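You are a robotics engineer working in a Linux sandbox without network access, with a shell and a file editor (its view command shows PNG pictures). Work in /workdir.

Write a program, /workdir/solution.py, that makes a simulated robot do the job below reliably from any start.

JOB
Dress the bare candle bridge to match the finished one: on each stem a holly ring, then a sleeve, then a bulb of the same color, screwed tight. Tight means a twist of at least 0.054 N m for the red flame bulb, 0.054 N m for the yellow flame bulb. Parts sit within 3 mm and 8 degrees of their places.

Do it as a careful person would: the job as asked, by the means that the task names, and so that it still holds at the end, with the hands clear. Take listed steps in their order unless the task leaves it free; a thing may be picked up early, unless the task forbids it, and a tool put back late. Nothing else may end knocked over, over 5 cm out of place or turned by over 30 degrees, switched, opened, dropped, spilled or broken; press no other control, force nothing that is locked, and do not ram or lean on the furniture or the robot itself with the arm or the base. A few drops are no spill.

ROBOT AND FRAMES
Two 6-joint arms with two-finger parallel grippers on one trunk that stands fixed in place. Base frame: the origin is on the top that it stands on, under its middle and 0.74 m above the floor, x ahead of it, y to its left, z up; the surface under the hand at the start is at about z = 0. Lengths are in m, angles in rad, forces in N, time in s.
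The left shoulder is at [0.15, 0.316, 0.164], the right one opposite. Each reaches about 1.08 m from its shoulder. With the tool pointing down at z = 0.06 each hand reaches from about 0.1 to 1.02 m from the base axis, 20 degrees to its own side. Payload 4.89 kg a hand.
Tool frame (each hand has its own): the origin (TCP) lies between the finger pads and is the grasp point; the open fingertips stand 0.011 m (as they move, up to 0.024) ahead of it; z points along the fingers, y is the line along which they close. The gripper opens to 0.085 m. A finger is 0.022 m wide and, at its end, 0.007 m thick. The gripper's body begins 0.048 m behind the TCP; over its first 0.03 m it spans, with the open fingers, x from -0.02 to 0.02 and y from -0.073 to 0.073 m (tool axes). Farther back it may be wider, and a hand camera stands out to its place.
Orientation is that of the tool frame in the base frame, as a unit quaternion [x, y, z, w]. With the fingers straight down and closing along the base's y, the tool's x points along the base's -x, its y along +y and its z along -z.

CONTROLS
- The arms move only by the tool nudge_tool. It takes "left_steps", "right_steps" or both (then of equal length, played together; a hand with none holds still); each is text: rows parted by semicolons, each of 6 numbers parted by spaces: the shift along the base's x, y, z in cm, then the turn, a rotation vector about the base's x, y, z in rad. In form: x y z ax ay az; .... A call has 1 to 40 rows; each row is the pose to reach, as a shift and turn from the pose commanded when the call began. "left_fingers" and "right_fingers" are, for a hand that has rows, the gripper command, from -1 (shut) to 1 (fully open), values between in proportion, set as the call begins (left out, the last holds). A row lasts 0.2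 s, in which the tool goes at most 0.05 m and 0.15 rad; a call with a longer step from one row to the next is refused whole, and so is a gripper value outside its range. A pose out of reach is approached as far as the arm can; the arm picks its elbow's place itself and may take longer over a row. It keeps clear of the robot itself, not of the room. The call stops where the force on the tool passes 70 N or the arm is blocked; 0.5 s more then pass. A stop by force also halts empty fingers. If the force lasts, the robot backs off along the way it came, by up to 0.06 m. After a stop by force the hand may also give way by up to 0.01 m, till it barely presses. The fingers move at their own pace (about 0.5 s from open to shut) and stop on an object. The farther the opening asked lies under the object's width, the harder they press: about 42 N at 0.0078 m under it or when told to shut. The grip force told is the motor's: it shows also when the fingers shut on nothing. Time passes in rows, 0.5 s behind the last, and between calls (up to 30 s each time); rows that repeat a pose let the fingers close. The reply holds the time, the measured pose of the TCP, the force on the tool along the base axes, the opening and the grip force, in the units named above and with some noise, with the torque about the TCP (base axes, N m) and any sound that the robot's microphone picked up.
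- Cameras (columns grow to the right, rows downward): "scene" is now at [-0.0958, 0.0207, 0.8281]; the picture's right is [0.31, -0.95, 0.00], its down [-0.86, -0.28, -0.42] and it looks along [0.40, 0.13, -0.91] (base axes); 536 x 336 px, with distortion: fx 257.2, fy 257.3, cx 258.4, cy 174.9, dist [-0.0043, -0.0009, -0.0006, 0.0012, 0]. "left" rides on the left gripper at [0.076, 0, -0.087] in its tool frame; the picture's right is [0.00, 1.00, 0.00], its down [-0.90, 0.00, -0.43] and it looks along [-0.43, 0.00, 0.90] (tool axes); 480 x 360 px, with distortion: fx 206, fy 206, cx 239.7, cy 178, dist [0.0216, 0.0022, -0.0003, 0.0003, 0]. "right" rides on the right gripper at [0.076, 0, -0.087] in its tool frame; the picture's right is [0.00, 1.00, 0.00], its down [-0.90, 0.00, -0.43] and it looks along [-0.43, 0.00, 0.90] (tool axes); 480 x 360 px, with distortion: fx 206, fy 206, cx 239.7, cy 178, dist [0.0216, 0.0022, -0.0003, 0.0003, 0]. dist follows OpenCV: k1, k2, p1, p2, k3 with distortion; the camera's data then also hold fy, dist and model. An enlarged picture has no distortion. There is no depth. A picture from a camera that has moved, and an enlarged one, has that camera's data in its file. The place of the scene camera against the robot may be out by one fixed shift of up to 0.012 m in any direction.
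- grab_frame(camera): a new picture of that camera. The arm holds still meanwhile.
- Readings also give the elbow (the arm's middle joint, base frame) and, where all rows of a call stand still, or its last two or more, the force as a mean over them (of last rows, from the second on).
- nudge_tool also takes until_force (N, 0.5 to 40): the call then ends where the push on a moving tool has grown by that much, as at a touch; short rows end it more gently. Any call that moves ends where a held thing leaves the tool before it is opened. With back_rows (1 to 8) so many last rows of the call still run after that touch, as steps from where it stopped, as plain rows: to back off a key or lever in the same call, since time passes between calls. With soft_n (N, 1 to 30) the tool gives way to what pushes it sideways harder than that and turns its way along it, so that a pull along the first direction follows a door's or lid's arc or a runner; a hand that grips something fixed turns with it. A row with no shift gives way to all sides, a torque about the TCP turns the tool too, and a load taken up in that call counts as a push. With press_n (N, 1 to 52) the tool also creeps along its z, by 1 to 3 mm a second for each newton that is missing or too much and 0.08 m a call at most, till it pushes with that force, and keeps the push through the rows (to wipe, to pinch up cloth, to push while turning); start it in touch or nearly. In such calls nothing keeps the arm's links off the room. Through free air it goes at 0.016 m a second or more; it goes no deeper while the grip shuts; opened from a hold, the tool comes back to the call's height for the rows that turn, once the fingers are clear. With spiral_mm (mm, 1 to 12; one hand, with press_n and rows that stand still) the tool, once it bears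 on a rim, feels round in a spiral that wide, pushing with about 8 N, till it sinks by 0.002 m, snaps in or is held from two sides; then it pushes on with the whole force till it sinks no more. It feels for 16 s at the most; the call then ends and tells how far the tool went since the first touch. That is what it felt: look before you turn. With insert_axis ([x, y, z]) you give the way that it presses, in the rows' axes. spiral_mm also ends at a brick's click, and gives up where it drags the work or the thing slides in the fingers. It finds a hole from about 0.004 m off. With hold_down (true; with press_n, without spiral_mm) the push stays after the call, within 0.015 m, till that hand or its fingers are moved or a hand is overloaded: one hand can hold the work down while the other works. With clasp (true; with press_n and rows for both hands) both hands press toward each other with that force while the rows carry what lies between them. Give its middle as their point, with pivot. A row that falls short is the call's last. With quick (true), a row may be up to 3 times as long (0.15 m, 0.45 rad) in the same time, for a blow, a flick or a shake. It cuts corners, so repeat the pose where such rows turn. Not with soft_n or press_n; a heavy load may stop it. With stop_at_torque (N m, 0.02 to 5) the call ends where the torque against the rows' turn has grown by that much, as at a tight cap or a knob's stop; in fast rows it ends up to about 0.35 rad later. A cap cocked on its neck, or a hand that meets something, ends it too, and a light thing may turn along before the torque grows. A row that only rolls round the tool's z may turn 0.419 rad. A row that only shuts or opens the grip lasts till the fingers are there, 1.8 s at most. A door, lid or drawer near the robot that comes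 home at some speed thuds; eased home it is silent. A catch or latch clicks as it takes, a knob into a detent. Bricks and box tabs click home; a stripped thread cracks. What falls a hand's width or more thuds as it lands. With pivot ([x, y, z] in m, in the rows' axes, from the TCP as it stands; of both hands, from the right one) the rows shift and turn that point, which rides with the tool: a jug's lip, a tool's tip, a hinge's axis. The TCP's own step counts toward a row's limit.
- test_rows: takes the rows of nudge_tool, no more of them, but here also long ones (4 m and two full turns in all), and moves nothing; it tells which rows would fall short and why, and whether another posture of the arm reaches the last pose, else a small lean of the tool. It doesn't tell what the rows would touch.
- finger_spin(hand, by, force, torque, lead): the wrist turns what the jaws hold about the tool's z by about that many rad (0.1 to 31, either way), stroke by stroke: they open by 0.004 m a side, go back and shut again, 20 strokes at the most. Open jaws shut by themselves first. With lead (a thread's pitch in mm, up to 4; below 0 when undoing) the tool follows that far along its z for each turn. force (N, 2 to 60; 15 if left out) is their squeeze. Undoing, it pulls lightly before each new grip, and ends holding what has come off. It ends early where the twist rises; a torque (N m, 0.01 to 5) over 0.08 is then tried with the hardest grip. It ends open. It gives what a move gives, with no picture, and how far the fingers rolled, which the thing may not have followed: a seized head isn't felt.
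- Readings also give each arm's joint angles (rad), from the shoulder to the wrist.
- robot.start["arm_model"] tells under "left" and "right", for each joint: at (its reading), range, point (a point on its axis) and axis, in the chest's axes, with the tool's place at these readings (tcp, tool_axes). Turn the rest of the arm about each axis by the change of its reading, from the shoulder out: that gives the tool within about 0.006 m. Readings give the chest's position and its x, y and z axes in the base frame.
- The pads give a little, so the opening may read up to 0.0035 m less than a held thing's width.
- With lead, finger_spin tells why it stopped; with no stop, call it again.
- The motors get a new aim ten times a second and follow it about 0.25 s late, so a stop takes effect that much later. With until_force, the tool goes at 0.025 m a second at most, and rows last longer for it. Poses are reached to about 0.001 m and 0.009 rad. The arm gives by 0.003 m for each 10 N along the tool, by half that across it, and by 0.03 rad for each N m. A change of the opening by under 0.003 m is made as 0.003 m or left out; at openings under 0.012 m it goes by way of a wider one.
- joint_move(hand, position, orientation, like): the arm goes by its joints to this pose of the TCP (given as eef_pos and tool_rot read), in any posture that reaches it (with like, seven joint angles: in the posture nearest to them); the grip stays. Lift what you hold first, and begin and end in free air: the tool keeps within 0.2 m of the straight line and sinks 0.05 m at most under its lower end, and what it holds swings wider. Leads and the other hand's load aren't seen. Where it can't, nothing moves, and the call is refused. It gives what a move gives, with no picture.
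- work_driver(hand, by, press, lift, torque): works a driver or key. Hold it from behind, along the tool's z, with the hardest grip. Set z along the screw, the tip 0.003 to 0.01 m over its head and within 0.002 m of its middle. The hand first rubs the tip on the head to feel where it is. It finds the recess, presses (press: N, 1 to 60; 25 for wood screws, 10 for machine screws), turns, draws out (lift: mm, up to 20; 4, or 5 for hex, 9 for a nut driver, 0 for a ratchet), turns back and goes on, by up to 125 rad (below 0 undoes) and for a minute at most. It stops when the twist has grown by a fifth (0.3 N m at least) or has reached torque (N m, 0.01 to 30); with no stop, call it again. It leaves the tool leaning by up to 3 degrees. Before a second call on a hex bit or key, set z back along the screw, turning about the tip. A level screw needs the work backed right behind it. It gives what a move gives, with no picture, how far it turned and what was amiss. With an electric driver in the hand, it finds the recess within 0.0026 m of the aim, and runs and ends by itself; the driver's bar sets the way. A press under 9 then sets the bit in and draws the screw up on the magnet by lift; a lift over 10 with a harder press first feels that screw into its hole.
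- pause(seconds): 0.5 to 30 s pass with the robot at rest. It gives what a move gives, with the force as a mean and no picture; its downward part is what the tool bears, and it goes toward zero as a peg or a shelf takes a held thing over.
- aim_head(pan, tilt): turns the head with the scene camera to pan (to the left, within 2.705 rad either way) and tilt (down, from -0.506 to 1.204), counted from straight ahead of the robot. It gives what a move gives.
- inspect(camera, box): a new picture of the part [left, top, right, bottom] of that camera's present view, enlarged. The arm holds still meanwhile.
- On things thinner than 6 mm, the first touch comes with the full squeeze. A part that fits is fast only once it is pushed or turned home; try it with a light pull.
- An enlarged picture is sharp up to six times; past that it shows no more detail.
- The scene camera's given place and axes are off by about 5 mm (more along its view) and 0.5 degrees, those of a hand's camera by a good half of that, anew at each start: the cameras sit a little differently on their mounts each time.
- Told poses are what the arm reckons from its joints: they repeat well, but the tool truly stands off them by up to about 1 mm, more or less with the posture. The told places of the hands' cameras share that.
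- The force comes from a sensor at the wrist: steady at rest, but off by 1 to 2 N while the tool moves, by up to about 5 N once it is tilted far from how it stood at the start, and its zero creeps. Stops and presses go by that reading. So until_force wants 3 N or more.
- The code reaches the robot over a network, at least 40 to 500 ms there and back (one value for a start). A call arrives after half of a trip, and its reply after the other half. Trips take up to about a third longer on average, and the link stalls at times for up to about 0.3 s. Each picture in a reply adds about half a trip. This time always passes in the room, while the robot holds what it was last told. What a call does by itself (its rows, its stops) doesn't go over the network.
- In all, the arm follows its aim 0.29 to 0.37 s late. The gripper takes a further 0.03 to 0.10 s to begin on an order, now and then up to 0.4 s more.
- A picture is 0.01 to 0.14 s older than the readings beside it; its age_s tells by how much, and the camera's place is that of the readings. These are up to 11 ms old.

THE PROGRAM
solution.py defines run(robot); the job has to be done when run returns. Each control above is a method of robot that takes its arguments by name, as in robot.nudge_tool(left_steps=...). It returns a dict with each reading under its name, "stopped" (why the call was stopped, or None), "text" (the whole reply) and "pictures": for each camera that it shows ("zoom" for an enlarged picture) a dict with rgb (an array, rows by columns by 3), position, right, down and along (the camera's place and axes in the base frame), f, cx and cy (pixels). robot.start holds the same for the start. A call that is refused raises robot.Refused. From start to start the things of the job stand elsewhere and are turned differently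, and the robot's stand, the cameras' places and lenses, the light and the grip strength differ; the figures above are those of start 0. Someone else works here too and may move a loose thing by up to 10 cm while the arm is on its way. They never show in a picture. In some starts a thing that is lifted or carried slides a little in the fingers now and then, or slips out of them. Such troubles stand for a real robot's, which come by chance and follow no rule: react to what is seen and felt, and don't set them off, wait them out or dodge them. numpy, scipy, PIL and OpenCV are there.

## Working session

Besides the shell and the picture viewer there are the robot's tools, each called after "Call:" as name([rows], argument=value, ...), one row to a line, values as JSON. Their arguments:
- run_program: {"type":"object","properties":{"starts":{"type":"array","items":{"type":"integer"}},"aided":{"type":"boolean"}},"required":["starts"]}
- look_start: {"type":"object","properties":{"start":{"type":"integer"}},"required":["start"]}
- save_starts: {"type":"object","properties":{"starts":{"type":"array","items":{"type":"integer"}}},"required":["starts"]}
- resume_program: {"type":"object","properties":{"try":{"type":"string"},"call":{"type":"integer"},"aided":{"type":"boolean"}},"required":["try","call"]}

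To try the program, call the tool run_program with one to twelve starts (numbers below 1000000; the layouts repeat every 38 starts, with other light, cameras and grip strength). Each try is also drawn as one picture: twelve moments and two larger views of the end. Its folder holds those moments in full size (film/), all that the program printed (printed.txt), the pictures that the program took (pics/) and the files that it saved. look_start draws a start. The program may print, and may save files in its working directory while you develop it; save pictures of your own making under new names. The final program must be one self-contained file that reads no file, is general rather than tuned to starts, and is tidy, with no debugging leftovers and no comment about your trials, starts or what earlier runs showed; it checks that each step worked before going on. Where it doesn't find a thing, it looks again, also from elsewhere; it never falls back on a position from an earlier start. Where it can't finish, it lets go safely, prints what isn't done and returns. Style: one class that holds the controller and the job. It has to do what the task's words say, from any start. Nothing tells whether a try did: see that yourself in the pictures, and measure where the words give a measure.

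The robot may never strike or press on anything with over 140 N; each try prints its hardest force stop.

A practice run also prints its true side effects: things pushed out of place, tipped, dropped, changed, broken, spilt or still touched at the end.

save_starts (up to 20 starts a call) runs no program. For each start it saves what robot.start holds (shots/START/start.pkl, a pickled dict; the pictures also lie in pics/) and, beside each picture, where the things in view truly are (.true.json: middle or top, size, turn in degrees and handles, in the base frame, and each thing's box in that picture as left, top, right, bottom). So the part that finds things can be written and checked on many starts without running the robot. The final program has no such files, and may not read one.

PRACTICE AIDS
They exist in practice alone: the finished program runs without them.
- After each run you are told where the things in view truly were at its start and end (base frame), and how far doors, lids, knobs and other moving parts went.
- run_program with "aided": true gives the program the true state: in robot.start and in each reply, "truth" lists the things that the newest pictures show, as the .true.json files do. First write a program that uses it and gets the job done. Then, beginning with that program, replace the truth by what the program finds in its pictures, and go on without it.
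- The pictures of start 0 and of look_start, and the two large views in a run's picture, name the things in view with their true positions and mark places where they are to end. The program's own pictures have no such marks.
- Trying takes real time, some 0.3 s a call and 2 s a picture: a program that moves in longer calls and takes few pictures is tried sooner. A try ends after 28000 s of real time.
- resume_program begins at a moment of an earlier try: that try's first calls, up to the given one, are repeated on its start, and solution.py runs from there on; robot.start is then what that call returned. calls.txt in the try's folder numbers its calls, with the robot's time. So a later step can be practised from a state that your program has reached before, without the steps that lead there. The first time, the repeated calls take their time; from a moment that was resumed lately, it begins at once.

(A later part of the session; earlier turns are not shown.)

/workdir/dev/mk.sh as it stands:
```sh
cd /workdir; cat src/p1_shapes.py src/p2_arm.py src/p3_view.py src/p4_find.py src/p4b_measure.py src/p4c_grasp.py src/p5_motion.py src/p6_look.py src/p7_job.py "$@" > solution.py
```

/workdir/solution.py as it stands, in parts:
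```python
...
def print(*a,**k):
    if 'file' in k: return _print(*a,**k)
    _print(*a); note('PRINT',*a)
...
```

View /workdir/dev/m.png

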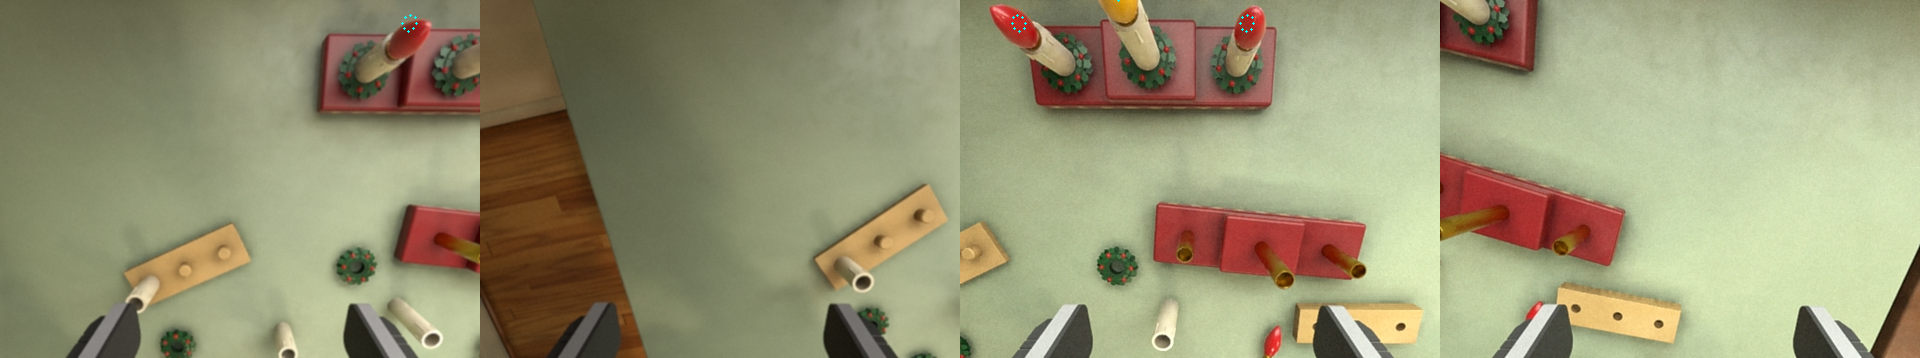

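```bash
cd /workdir; sh dev/mk.sh; wc solution.py; awk 'length>116{print FILENAME":"FNR": "length}' src/*.py; python3 -m pyflakes solution.py 2>&1 | head -5; python3 - <<'E'
import ast,re,collections
s=open('/workdir/solution.py').read(); t=ast.parse(s)
names=[]
for n in ast.walk(t):
    if isinstance(n,ast.FunctionDef): names.append(n.name)
for n in t.body:
    if isinstance(n,ast.Assign):
        for x in ast.walk(n.targets[0]):
            if isinstance(x,ast.Name): names.append(x.id)
print([n for n in names if len(re.findall(r'\b'+n+r'\b',s))<2])
for f in ast.walk(t):
    if isinstance(f,ast.FunctionDef):
        st={x.id for x in ast.walk(f) if isinstance(x,ast.Name) and isinstance(x.ctx,ast.Store)}|{a.arg for a in f.args.args}
        ld={x.id for x in ast.walk(f) if isinstance(x,ast.Name) and isinstance(x.ctx,ast.Load)}
        if st-ld-{'_','self'}: print(f.name,st-ld)
print(collections.Counter(len(l)//10*10 for l in s.split('\n')))
print(re.findall(r'\n\n\n\n+.*',s))
E
grep -n "#" solution.py | grep -v -- "-----"
```

```text
 1842 10723 90196 solution.py
src/p4_find.py:138: 118
src/p4b_measure.py:201: 122
src/p7_job.py:61: 117
python3.13: No module named pyflakes
['__init__']
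Counter({0: 331, 30: 211, 20: 195, 70: 171, 60: 167, 50: 158, 90: 152, 40: 148, 80: 147, 100: 75, 10: 72, 110: 15, 120: 1})
[]
28:# Profiles are (height from the lower end, radius).
364:        # The shoulder turns at a fixed height, so it needs no travel margin over the things.
734:# How the logarithms of red, green and blue change outward across a clear edge of each sort.
741:# A held bulb's foot is this much farther out and higher up than its glossy outline suggests.
773:            # The lower glass mirrors the fingers, so the thread counts twice in its place.
777:            # The thread is hidden in its socket, and the red bridge may lie behind the glass.
928:        # A stretch of a tall sleeve matches a short one too, so the longer fit is favoured.
1012:# What a grasp allows: to put the part on a stem, to stand it up, or only to put it elsewhere.
1120:# So many steps in a row may pass with no part fitted or tightened.
```

```bash
cd /workdir && awk 'length>110 {print FILENAME": "FNR": "length": "$0}' src/*.py; cat dev/mk.sh; wc -l src/*.py
```

```text
src/p4_find.py: 125: 114:     return [part("ring", [*pose[:2], RING_RADIUS] - RING_HEIGHT / 2 * level(pose[2]), level(pose[2]), score=value)
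src/p4_find.py: 138: 118:     for value, pose in best_poses(contrast([view], "glass", inside, outside), poses, [0.003, 0.003, 0.13], 0.6, 0.02):
src/p4_find.py: 159: 114:             depth = evidence([view], "light", placed(rim, poses)) - evidence([view], "light", placed(hole, poses))
src/p4_find.py: 172: 112:         inside, outside = (rectangle(length / 2 + d, SLEEVE_RADIUS + d, SLEEVE_RADIUS) for d in (-0.004, 0.006))
src/p4b_measure.py: 196: 111:         fine = shifts(0.003 * unit(middle(thing) - view.place)) + turns(pitch * unit(np.cross(UP, thing.axis)))
src/p4b_measure.py: 198: 115:         return max((fit_edges(view, guess, wide, fine) for guess in guesses), key=lambda t: t.score + 5 * t.length)
src/p4b_measure.py: 201: 122:         return [part("sleeve", [*end.foot[:2], SLEEVE_RADIUS], unit(level(heading(end.axis)) + slope * UP), length=length)
src/p4c_grasp.py: 63: 114:             for grasp in grasps if grasp.opening < FULL_GAP for way, extra in ((UP, 0), (-grasp.axes[:, 2], 1.5))]
src/p6_look.py: 29: 111:         return add_layers(view, covered(view, np.vstack(clouds), 0.004) | covered_by_fingers(view, self.gap()))
src/p7_job.py: 61: 117:                 option[0].score > 0.3, self.stems_for(option[0]) != [1], option[1].use, option[1].hand == self.hand))
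src/p7_job.py: 125: 115:         way = max(across, -across, key=lambda way: distance_between(thing_balls(moved(thing, 0.02 * way)), others))
src/p7_job.py: 339: 112:             order = self.ranked(hand, lifted(places, 0.0, 0.02, 0.06), axes, WIDTH["bulb"] + PLAY, np.abs(roll))
cd /workdir; cat src/p1_shapes.py src/p2_arm.py src/p3_view.py src/p4_find.py src/p4b_measure.py src/p4c_grasp.py src/p5_motion.py src/p6_look.py src/p7_job.py "$@" > solution.py
  191 src/p1_shapes.py
  257 src/p2_arm.py
   97 src/p3_view.py
  186 src/p4_find.py
  274 src/p4b_measure.py
  107 src/p4c_grasp.py
  167 src/p5_motion.py
  146 src/p6_look.py
  417 src/p7_job.py
 1842 total
```

```bash
cd /workdir && cat src/p1_shapes.py src/p2_arm.py src/p3_view.py
```

```text
"""Dress the bare candle bridge to match the finished one: rings, then sleeves, then bulbs."""
import re
from types import SimpleNamespace as Rec

import cv2
import numpy as np
from scipy.optimize import least_squares
from scipy.spatial.transform import Rotation

# ---------------------------------------------------------------- shapes of the things (m)

UP = np.array([0.0, 0.0, 1.0])
KINDS = ("ring", "sleeve", "bulb")
BRIDGE_SIZE = (0.25, 0.072, 0.024)
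STEP_SIZE = (0.08, 0.072, 0.044)
BOARD_SIZE = (0.16, 0.054, 0.02)
STEM_OFFSETS = (-0.085, 0.0, 0.085)
STEM_FEET = (0.024, 0.044, 0.024)
STEM_TOPS = (0.097, 0.142, 0.097)
STEM_RADIUS = 0.009
SOCKET_BORE, SOCKET_RIM = 0.007, 0.0079
RING_RADIUS, RING_BORE, RING_HEIGHT = 0.025, 0.009, 0.012
BERRY_RADIUS, BERRY_CIRCLE, BERRY_HEIGHT = 0.0027, 0.0184, 0.013
SLEEVE_RADIUS, SLEEVE_BORE = 0.0117, 0.0089
SHORT, TALL = 0.06, 0.085
BULB_RADIUS, BULB_LENGTH, BULB_WAIST = 0.011, 0.057, 0.029
THREAD_START, THREAD_END, THREAD_ANGLE = 0.006, 0.0125, 6 * np.pi
# Profiles are (height from the lower end, radius).
THREAD = ((0.0, 0.0035), (0.0025, 0.0056), (0.013, 0.0056))
NECK = ((0.013, 0.0073), (0.017, 0.0083))
GLASS = ((0.017, 0.0083), (0.024, 0.011), (0.034, 0.011), (0.046, 0.0073), (0.057, 0.0018))


def unit(v):
    return v / (np.linalg.norm(v, axis=-1, keepdims=True) + 1e-12)


def dot(a, b):
    return np.sum(a * b, axis=-1)


def level(angle):
    """The horizontal unit vector(s) at this heading."""
    return np.stack([np.cos(angle), np.sin(angle), np.zeros_like(angle)], -1)


def heading(v):
    return float(np.arctan2(v[1], v[0]))


def turn(vector):
    return Rotation.from_rotvec(vector).as_matrix()


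def turn_between(a, b):
    """The smallest rotation that takes the unit vector a to b."""
    axis = np.cross(a, b)
    return turn(unit(axis) * np.arctan2(np.linalg.norm(axis), a @ b))


def tool_down(yaw, lean=0.0):
    """Tool axes with the camera behind the heading yaw and the fingers leaning toward it."""
    return turn(yaw * UP) @ turn([0, -lean, 0]) @ np.diag([-1.0, 1.0, -1.0])


def part(kind, foot, axis=UP, **more):
    """A round thing: foot is the middle of its lower end, axis points to its top, mark across."""
    length = {"ring": RING_HEIGHT, "sleeve": TALL, "bulb": BULB_LENGTH, "socket": 0.0}[kind]
    mark = unit(np.cross([0, 1.0, 0] if abs(axis[1]) < 0.9 else [1.0, 0, 0], axis))
    fields = {"length": length, "colour": None, "mark": mark, "gripped": False, "ends_known": True, **more}
    return Rec(kind=kind, foot=np.array(foot, float), axis=np.array(axis, float), **fields)


def fixture(kind, pose, **more):
    """A board or a bridge at (x, y, yaw); fitted lists the kinds of part on each stem."""
    fields = {"fitted": [[], [], []], **more}
    return Rec(kind=kind, foot=np.array([pose[0], pose[1], 0.0]), yaw=pose[2], **fields)


def middle(thing):
    return thing.foot + thing.axis * thing.length / 2 if hasattr(thing, "axis") else thing.foot


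def is_lying(thing):
    return abs(thing.axis[2]) < 0.7


def is_propped(thing):
    """Whether a lying part has one end raised, as on a board or a bridge."""
    return 0.1 < abs(thing.axis[2]) < 0.7


def is_upturned(thing):
    return thing.axis[2] < -0.7


def girth_radius(thing):
    return {"ring": RING_RADIUS, "sleeve": SLEEVE_RADIUS, "bulb": BULB_RADIUS}[thing.kind]


def stem_top(bridge, index):
    return bridge.foot + STEM_OFFSETS[index] * level(bridge.yaw) + STEM_TOPS[index] * UP


def seated(bridge, index, kind):
    """A part as it is to sit on one of the stems."""
    top = stem_top(bridge, index)
    foot = np.array([*top[:2], STEM_FEET[index]])
    if kind == "sleeve":
        return part(kind, foot + RING_HEIGHT * UP, length=(SHORT, TALL, SHORT)[index])
    return part(kind, foot if kind == "ring" else top - THREAD_END * UP)


def hoop(thing, height, radius, count=48):
    """Points on a circle round a part's axis."""
    across = level(np.arange(count) * 2 * np.pi / count)[:, :2]
    across = across @ [thing.mark, np.cross(thing.axis, thing.mark)]
    return thing.foot + height * thing.axis + radius * across


def balls(centres, radius):
    centres = np.atleast_2d(centres)
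    return np.column_stack([centres, np.broadcast_to(radius, len(centres))])


def rod_balls(start, end, radius, spacing=0.008):
    count = int(np.linalg.norm(np.subtract(end, start)) / spacing) + 2
    return balls(np.linspace(start, end, count), radius)


def slab_balls(thing, size, radius=0.005):
    """Balls that cover the top of a box standing on the table."""
    spans = [np.linspace(-1, 1, int(s / 0.011) + 1) * (s / 2 - 0.003) for s in size[:2]]
    along, across = (g.reshape(-1, 1) for g in np.meshgrid(*spans))
    top = thing.foot + (size[2] - 0.003) * UP
    return balls(top + along * level(thing.yaw) + across * level(thing.yaw + np.pi / 2), radius)


def thing_balls(thing):
    """A thing as rows of (x, y, z, radius), for clearance checks."""
    if thing.kind == "socket":
        return balls(thing.foot, STEM_RADIUS)
    if thing.kind == "ring":
        return balls(hoop(thing, RING_HEIGHT / 2, RING_RADIUS - 0.007, 14), 0.0075)
    if thing.kind == "sleeve":
        ends = [thing.foot + s * thing.axis for s in (0.008, thing.length - 0.008)]
        return rod_balls(*ends, 0.0125)
    if thing.kind == "bulb":
        heights = np.array([0.005, 0.014, 0.024, 0.034, 0.044, 0.052])[:, None]
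        return balls(thing.foot + heights * thing.axis, [0.006, 0.008, 0.011, 0.011, 0.008, 0.005])
    if thing.kind == "board":
        pegs = [thing.foot + s * level(thing.yaw) + 0.019 * UP for s in (-0.053, 0, 0.053)]
        return np.vstack([slab_balls(thing, BOARD_SIZE), balls(pegs, 0.008)])
    clouds = [slab_balls(thing, BRIDGE_SIZE), slab_balls(thing, STEP_SIZE)]
    for index, kinds in enumerate(thing.fitted):
        top = stem_top(thing, index)
        clouds.append(rod_balls([*top[:2], STEM_FEET[index]], top - 0.006 * UP, STEM_RADIUS))
        clouds += [thing_balls(seated(thing, index, kind)) for kind in kinds]
    return np.vstack(clouds)


def outline_balls(thing):
    """A thing as balls that also cover its sides, for what it hides in a picture."""
    cloud = thing_balls(thing)
    low = cloud[cloud[:, 2] < 0.05]
    return np.vstack([cloud] + [low * [1, 1, share, 1] for share in (0.15, 0.55)])


def changed(thing, **fields):
    return Rec(**{**vars(thing), **fields})


def moved(thing, shift, axes=np.eye(3)):
    """A copy of a part, turned by axes and then shifted."""
    return changed(thing, foot=shift + axes @ thing.foot, axis=axes @ thing.axis, mark=axes @ thing.mark)


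def turned(thing, axes):
    """A copy of a part, turned about its middle."""
    return moved(thing, middle(thing) - axes @ middle(thing), axes)


def flipped(thing):
    return turned(thing, turn(np.pi * thing.mark))


def distance_between(cloud, other):
    spans = np.linalg.norm(cloud[:, None, :3] - other[:, :3], axis=-1)
    return (spans - cloud[:, 3:] - other[:, 3]).min()


# ---------------------------------------------------------------- the arms

HANDS = ("left", "right")
OTHER = {"left": "right", "right": "left"}
SIDE = {"left": 1.0, "right": -1.0}
SHOULDER = {"left": np.array([0.06, 0.42, 0.164]), "right": np.array([0.06, -0.42, 0.164])}
UPPER_ARM, FOREARM, WRIST_OFFSET, WRIST_LINK, TOOL_LENGTH = 0.425, 0.392, 0.134, 0.1, 0.242
JOINT_LOW = np.array([-2.9, -1.55, 0.3, -1.05, 0.4, -2.9])
JOINT_HIGH = np.array([2.9, 1.85, 2.82, 4.6, 2.74, 2.9])
JOINT_WEIGHTS = np.array([1.0, 1.0, 1.0, 0.6, 0.6, 0.4])
ROUTE_SPREAD = np.array([0.3, 0.3, 0.4, 0.4, 0.2, 0.3])
PARKED = np.array([-2.8, -0.2, 0.75, 0.55, np.pi / 2, 0.0])
ROW_SHIFT, ROW_TURN, ROW_JOINT = 0.047, 0.143, 0.2
YAWS = np.arange(24) * np.pi / 12
FULL_GAP = 0.085
TRAVEL_HEIGHT = 0.22
CAMERA_PLACE = np.array([0.0763, 0.0, -0.0864])
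CAMERA_AXES = unit(np.array([[0, 1, 0], [-0.9028, 0, -0.43], [-0.43, 0, 0.9028]]))
TRUNK = np.vstack([
    rod_balls([0, 0, 0.1], [-0.14, 0, 0.8], 0.024, 0.02),
    balls([-0.11, 0, 0.85], 0.1),
    balls(0.034 * level(np.arange(12) * np.pi / 6) + 0.03 * UP, 0.02),
    balls([0, 0, 0.06], 0.04),
    rod_balls([-0.11, 0.015, 0.094], [0.065, 0.015, 0.094], 0.014, 0.014),
    rod_balls([-0.11, -0.015, 0.094], [0.065, -0.015, 0.094], 0.014, 0.014),
])


def arm_plane(hand, first_joint):
    """The direction in which an arm points, and the one toward its shoulder's side."""
    angle = -SIDE[hand] * first_joint
    return level(angle), SIDE[hand] * level(angle - np.pi / 2)


def inverse_kinematics(hand, place, axes):
    """Joint angles (nan where out of reach) for one tool pose or for an array of them."""
    side, z = SIDE[hand], axes[..., 2]
    wrist = place - TOOL_LENGTH * z - SHOULDER[hand]
    with np.errstate(invalid="ignore"):
        q1 = (-side * np.arctan2(wrist[..., 1], wrist[..., 0])
              - np.arcsin(WRIST_OFFSET / np.hypot(wrist[..., 0], wrist[..., 1])))
        ahead, across = arm_plane(hand, q1)
        link = side * unit(np.cross(across, z))
        wrist = wrist - WRIST_LINK * link
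        out, up = dot(wrist, ahead), wrist[..., 2]
        q3 = np.arccos((out**2 + up**2 - UPPER_ARM**2 - FOREARM**2) / (2 * UPPER_ARM * FOREARM))
        q2 = np.arctan2(out, up) - np.arctan2(FOREARM * np.sin(q3), UPPER_ARM + FOREARM * np.cos(q3))
        q4 = q2 + q3 + np.pi / 2 - np.arctan2(dot(link, ahead), link[..., 2])
        q4 = (q4 + 1.335) % (2 * np.pi) - 1.335
        q5 = np.arccos(np.clip(dot(across, z), -1, 1))
        q6 = -side * np.arctan2(dot(np.cross(-link, axes[..., 0]), z), dot(-link, axes[..., 0]))
    return np.stack([q1, q2, q3, q4, q5, q6], -1)


def forward_kinematics(hand, q):
    """The tool's pose, and the links as capsules (start, end, radius) from the base outward."""
    side, base = SIDE[hand], SHOULDER[hand]
    ahead, across = arm_plane(hand, q[..., 0])

    def pitched(angle):
        return np.sin(angle)[..., None] * ahead + np.cos(angle)[..., None] * UP

    elbow = base + UPPER_ARM * pitched(q[..., 1])
    forearm_end = elbow + FOREARM * pitched(q[..., 1] + q[..., 2])
    link = pitched(q[..., 1] + q[..., 2] - q[..., 3] + np.pi / 2)
    wrist = forearm_end + WRIST_OFFSET * across + WRIST_LINK * link
    z = np.cos(q[..., 4:5]) * across + side * np.sin(q[..., 4:5]) * np.cross(link, across)
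    x = -np.cos(q[..., 5:6]) * link + side * np.sin(q[..., 5:6]) * np.cross(z, link)
    column = base + 0 * across
    links = [
        (column - 0.14 * UP, column + 0.02 * UP, 0.06),
        (column + 0.038 * across, column + 0.158 * across, 0.06),
        (column + 0.138 * across, elbow + 0.138 * across, 0.05),
        (elbow + 0.027 * across, elbow + 0.147 * across, 0.055),
        (elbow + 0.007 * across, forearm_end + 0.007 * across, 0.04),
        (forearm_end - 0.013 * across, forearm_end + 0.127 * across, 0.042),
        (wrist - 0.12 * link, wrist, 0.042),
        (wrist - 0.02 * z, wrist + 0.09 * z, 0.042),
    ]
    return Rec(place=wrist + TOOL_LENGTH * z, axes=np.stack([x, np.cross(z, x), z], -1), links=links)


def fingertip(gap):
    """How far the fingertips stand ahead of the TCP at this opening."""
    return 0.024 - 0.0572 * (1 - np.sqrt(1 - ((gap / 2 - 0.005) / 0.0572) ** 2))


def gripper_boxes(gap):
    """The gripper as boxes in the tool frame: their middles and half sizes."""
    tip, half, width = fingertip(gap), gap / 2, 0.064 + 0.009 * gap / FULL_GAP
    spans = [((-0.02, 0.02), (-width, width), (-0.1, -0.046)),
             ((-0.038, 0.038), (-0.042, 0.042), (-0.145, -0.078)),
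             ((0.062, 0.1), (-0.015, 0.015), (-0.12, -0.079)),
             ((0.036, 0.07), (-0.006, 0.006), (-0.125, -0.098)),
             ((-0.056, -0.036), (-0.016, 0.016), (-0.13, -0.082))]
    for s in (1, -1):
        spans += [((-0.011, 0.011), (s * half, s * (half + 0.008)), (tip - 0.012, tip)),
                  ((-0.011, 0.011), (s * half, s * (half + 0.014)), (tip - 0.038, tip - 0.012)),
                  ((-0.018, 0.018), (s * half, s * (half + 0.032)), (tip - 0.07, tip - 0.038))]
    spans = np.array(spans)
    return spans.mean(-1), np.abs(np.diff(spans)[..., 0]) / 2


def arm_balls(hand, q):
    """A whole arm with its open gripper as balls."""
    arm = forward_kinematics(hand, q)
    hand_balls = balls([[0, 0, -0.09], [0, 0.04, -0.03], [0, -0.04, -0.03], [0.06, 0, -0.1]], 0.05)
    hand_balls[:, :3] = arm.place + hand_balls[:, :3] @ arm.axes.T
    return np.vstack([hand_balls] + [rod_balls(*link, spacing=0.04) for link in arm.links])


def links_to_balls(links, cloud):
    """For each pose, the least distance from the capsules to balls (shared or one set per pose)."""
    least = np.inf
    for start, end, radius in links:
        span, offset = (end - start)[:, None], cloud[..., :3] - start[:, None]
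        t = np.clip(dot(offset, span) / dot(span, span), 0, 1)[..., None]
        distance = np.linalg.norm(offset - t * span, axis=-1) - cloud[..., 3] - radius
        least = np.minimum(least, distance.min(-1))
    return least


def hand_to_balls(arm, gap, cloud, load=None):
    """For each pose, the least distance (up to 0.06) from the gripper and its load to balls."""
    local = (cloud[..., :3] - arm.place[:, None]) @ arm.axes
    radii = np.broadcast_to(cloud[..., 3], local.shape[:2])
    near = np.linalg.norm(local - [0, 0, -0.04], axis=-1) < radii + 0.18
    pose, local, radii = np.nonzero(near)[0], local[near][:, None], radii[near]
    middles, halves = gripper_boxes(gap)
    distance = np.linalg.norm(np.maximum(np.abs(local - middles) - halves, 0), axis=-1).min(-1)
    if load is not None:
        to_load = np.linalg.norm(local - load[:, :3], axis=-1) - load[:, 3]
        distance = np.minimum(distance, to_load.min(-1))
    least = np.full(len(arm.place), 0.06)
    np.minimum.at(least, pose, distance - radii)
    return least


def clearance(hand, q, gap, scene, load=None):
    """For each row of joint angles, the room to the robot itself, to things and to the table.

    scene holds the things and the other arm as balls, the x of the wall, and joint angles at which
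    the arm could not go on; load is a held thing as balls in the tool frame. The margins that the
    robot keeps from itself are taken off.
    """
    room = np.full((len(q), 3), -1.0)
    valid = np.all((q >= JOINT_LOW) & (q <= JOINT_HIGH), axis=-1)
    if not valid.any():
        return room
    arm = forward_kinematics(hand, q[valid])
    t = np.linspace(0, 1, 9)[:, None]
    own = np.concatenate([
        np.concatenate([a[:, None] + t * (b - a)[:, None], np.full((len(a), 9, 1), r)], -1)
        for a, b, r in arm.links[:3] + arm.links[4:6]], 1)
    column, inner, outer = own[:, :9], own[:, :27], own[:, 27:]
    middles, halves = gripper_boxes(gap)
    centres = arm.place[:, None] + middles @ arm.axes.transpose(0, 2, 1)
    extents = halves @ np.abs(arm.axes).transpose(0, 2, 1)
    wrist_ends = np.stack([end for link in arm.links[4:] for end in link[:2]], 1)
    outward = dot(arm.links[7][0] - SHOULDER[hand], arm_plane(hand, q[valid, 0])[0])
    to_robot = [
        links_to_balls(arm.links[5:], inner) - 0.034,
        hand_to_balls(arm, gap, column, load) - 0.04,
        hand_to_balls(arm, gap, inner, load) - 0.03,
        hand_to_balls(arm, gap, outer, load) - 0.018,
        links_to_balls(arm.links[1:], scene.other_arm) - 0.045,
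        hand_to_balls(arm, gap, scene.other_arm, load) - 0.04,
        links_to_balls(arm.links[1:], TRUNK) - 0.004,
        hand_to_balls(arm, gap, TRUNK, load) - 0.002,
        scene.wall - (centres + extents)[..., 0].max(-1),
        scene.wall - wrist_ends[..., 0].max(-1) - 0.045,
        outward - 0.08,
        # The shoulder turns at a fixed height, so it needs no travel margin over the things.
        links_to_balls(arm.links[1:2], scene.things) - 0.002,
    ] + [0.1 * (np.abs(q[valid] - dead_end).max(-1) - 0.2) for dead_end in scene.dead_ends]
    to_things = [
        links_to_balls(arm.links[4:], scene.things[::2]) - 0.012,
        hand_to_balls(arm, gap, scene.things, load),
    ]
    lowest = (centres - extents)[..., 2]
    to_table = [lowest.min(-1), lowest[:, :5].min(-1) - 0.005, wrist_ends[..., 2].min(-1) - 0.06]
    if load is not None:
        heights = arm.place[:, None, 2] + arm.axes[:, 2] @ load[:, :3].T
        to_table.append((heights - load[:, 3]).min(-1))
    room[valid] = np.column_stack([np.min(r, axis=0) for r in (to_robot, to_things, to_table)])
    return room


def joint_path(hand, corners, step=1.0):
    """Joint angles along straight joint moves, spaced by step times the length of a fast row."""
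    fine = np.vstack([np.linspace(a, b, 40, endpoint=False) for a, b in zip(corners, corners[1:])]
                     + [corners[-1]])
    arm = forward_kinematics(hand, fine)
    turns = Rotation.from_matrix(arm.axes[1:] @ arm.axes[:-1].transpose(0, 2, 1)).magnitude()
    lengths = np.max([np.linalg.norm(np.diff(arm.place, axis=0), axis=1) / ROW_SHIFT,
                      turns / ROW_TURN, np.abs(np.diff(fine, axis=0)).max(1) / ROW_JOINT], axis=0)
    done = np.concatenate([[0], np.cumsum(lengths + 1e-9)])
    marks = eased(done[-1] / step) * done[-1]
    return np.column_stack([np.interp(marks, done, q) for q in fine.T])


def eased(length):
    """Fractions of a way of this many full steps, with shorter steps at both ends."""
    index = np.arange(int(np.ceil(length + 1.0)))
    steps = np.minimum(1.0, 0.5 * (1 + np.minimum(index, index[::-1])))
    return np.cumsum(steps) / steps.sum()


def straight_path(start, end, shift=ROW_SHIFT):
    """Places and axes along the straight way between two poses."""
    spin = Rotation.from_matrix(end[1] @ start[1].T).as_rotvec()
    length = max(np.linalg.norm(end[0] - start[0]) / shift, np.linalg.norm(spin) / ROW_TURN)
    t = eased(length)[:, None]
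    return start[0] + t * (end[0] - start[0]), turn(t * spin) @ start[1]


def lifted(places, *heights):
    return [places + height * UP for height in heights]


def way_up(hand, q, room):
    """Joint angles straight up from these to the travel height, or as far as the robot allows."""
    arm, (to_robot, _, to_table) = forward_kinematics(hand, q), room(q[None])[0]
    lifts = np.arange(0.02, TRAVEL_HEIGHT - max(to_table, 0) + 0.019, 0.02)[:, None]
    way = inverse_kinematics(hand, arm.place + lifts * UP, np.tile(arm.axes, (len(lifts), 1, 1)))
    free = np.logical_and.accumulate(room(way)[:, 0] > min(to_robot, 0) - 0.002)
    return [q, *way[free]]


def find_route(hand, start, goal, room):
    """Corners of a short joint path on which room stays positive, or None."""

    def is_free(a, b):
        path = joint_path(hand, [a, b], 0.4)
        return room(path[2::5]).min(initial=1) > 0 and room(path).min() > 0

    if is_free(start, goal):
        return [start, goal]
    random = np.random.default_rng(0)
    trees = ([[start]], [[goal]])
    for spread in (0.5, 1.0, 1.5, 2.5):
        share = np.clip(random.uniform(-0.3, 1.3, (200, 1)), 0, 1)
        stops = start + share * (goal - start) + spread * random.normal(size=(200, 6)) * ROUTE_SPREAD
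        stops = stops[room(stops) > 0.004]
        detours = sum(np.linalg.norm((stops - q) * JOINT_WEIGHTS, axis=1) for q in (start, goal))
        for stop in stops[np.argsort(detours)[:25]]:
            found = []
            for tree in trees:
                near = sorted(tree[1:], key=lambda way: np.abs(way[-1] - stop).max())[:2]
                found.append(next((w for w in tree[:1] + near if is_free(w[-1], stop)), None))
                if found[-1]:
                    tree.append(found[-1] + [stop])
            if all(found):
                return found[0] + [stop] + found[1][::-1]
    return None


# ---------------------------------------------------------------- pictures


def make_view(picture, mount=np.zeros(6)):
    """A picture with its camera; mount corrects the camera's told place and axes."""
    told = Rotation.from_matrix([picture["right"], picture["down"], picture["along"]]).as_matrix()
    tool_axes = told.T @ CAMERA_AXES
    return Rec(
        picture=picture, rgb=picture["rgb"], f=picture["f"], centre=np.array([picture["cx"], picture["cy"]]),
        place=picture["position"] + told.T @ mount[:3], axes=turn(mount[3:]) @ told,
        tool_place=picture["position"] - tool_axes @ CAMERA_PLACE, tool_axes=tool_axes)


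def project(view, points):
    local = (points - view.place) @ view.axes.T
    return view.centre + view.f * local[..., :2] / np.maximum(local[..., 2:], 1e-3)


def on_plane(view, pixels, height):
    """Where the rays through these pixels meet a level plane."""
    flat = (np.asarray(pixels) - view.centre) / view.f
    rays = np.concatenate([flat, np.ones_like(flat[..., :1])], -1) @ view.axes
    return view.place + rays * (height - view.place[2]) / np.minimum(rays[..., 2:], -0.05)


def sample(image, pixels, border=cv2.BORDER_REPLICATE):
    flat = pixels.reshape(-1, 2).astype(np.float32)
    maps = np.pad(flat, ((0, -len(flat) % 512), (0, 0))).reshape(-1, 512, 2)
    values = cv2.remap(image, maps, None, cv2.INTER_LINEAR, borderMode=border)
    return values.reshape((-1,) + image.shape[2:])[:len(flat)].reshape(pixels.shape[:-1] + image.shape[2:])


def covered(view, cloud, margin=0.0):
    """Which pixels these balls cover."""
    mask = np.zeros(view.rgb.shape[:2], np.uint8)
    offsets = cloud[:, :3] - view.place
    depths, distances = offsets @ view.axes[2], np.linalg.norm(offsets, axis=1)
    radii = view.f * (cloud[:, 3] + margin) * np.sqrt(distances / np.maximum(depths, 1e-3) ** 3)
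    shown = depths > 0.45 * distances
    for (column, row), radius in zip(project(view, cloud[shown, :3]), radii[shown]):
        cv2.circle(mask, (int(column), int(row)), int(radius) + 1, 1, -1)
    return mask > 0


def covered_by_fingers(view, gap):
    mask = np.zeros(view.rgb.shape[:2], np.uint8)
    corners = np.array(np.meshgrid([-1, 1], [-1, 1], [-1, 1])).reshape(3, -1).T
    for centre, half in list(zip(*gripper_boxes(gap)))[5:]:
        points = view.tool_place + (centre + corners * (half + 0.002)) @ view.tool_axes.T
        cv2.fillConvexPoly(mask, cv2.convexHull(project(view, points).astype(np.int32)), 1)
    return mask > 0


def log_colours(view, blur=0.7):
    """Per pixel: the logarithms of red over green, of blue over green, and of green."""
    logs = np.log(cv2.GaussianBlur(view.rgb.astype(np.float32), (0, 0), blur) + 8)
    return np.dstack([logs[..., 0] - logs[..., 1], logs[..., 2] - logs[..., 1], logs[..., 1]])


def band(values, low, high, soft):
    """1 between low and high, falling to 0 over about soft at either side."""
    return np.clip(np.minimum(values - low, high - values) / soft + 0.5, 0, 1)


def tints(view):
    """How much redder, bluer and lighter each pixel is than the pale green table round it."""
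    maps = log_colours(view)
    small = maps[::4, ::4]
    green = (small[..., 0] < 0.04) & (small[..., 1] < -0.03) & (small[..., 1] > -0.6)
    green &= small[..., 2] > np.percentile(small[..., 2], 80) - 0.9
    table = np.median(small[green] if green.any() else small.reshape(-1, 3), axis=0)
    for tolerance in ([0.06, 0.2, 0.7], [0.03, 0.07, 0.35]):
        weight = np.all(np.abs(small - table) < tolerance, axis=-1).astype(np.float32)
        total = cv2.GaussianBlur(weight, (0, 0), 9)[..., None] + 0.01
        table = (cv2.GaussianBlur(small * weight[..., None], (0, 0), 9) + 0.01 * table) / total
    return (maps - cv2.resize(table, maps.shape[1::-1])).transpose(2, 0, 1)


def add_layers(view, hidden=False):
    """Gives the view one map for each material, and the pixels that can be trusted."""
    red, blue, light = tints(view)
    wood = band(red, 0.13, 0.48, 0.03) * band(blue, -0.48, -0.09, 0.04)
    table = band(red, -0.06, 0.05, 0.03) * band(blue, -0.14, 0.14, 0.05) * band(light, -9, 0.2, 0.08)
    cream = band(red + 0.3 * np.clip(light - 0.12, 0, 0.15), 0.05, 0.22, 0.03) * band(blue, -0.22, 0.25, 0.05)
    lacquer = band(red, 0.45, 9, 0.15) * band(blue, -0.35, 9, 0.15)
    gold = band(red, 0.1, 9, 0.05) * band(blue, -9, -0.45, 0.15)
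    holly = band(red, -9, -0.07, 0.06) * band(light, -9, -0.2, 0.1)
    view.layers = {
        "ground": np.maximum(table, wood), "table": table * band(light, -0.6, 9, 0.1),
        "cream": cream * (1 - wood),
        "holly": holly, "wood": wood, "lacquer": lacquer, "gold": gold, "light": light,
        "glass": np.minimum(lacquer + gold, 1), "bridge": np.minimum(lacquer + 0.6 * holly, 1),
    }
    view.shown = np.ones_like(red) * ~np.asarray(hidden)
    return view
```

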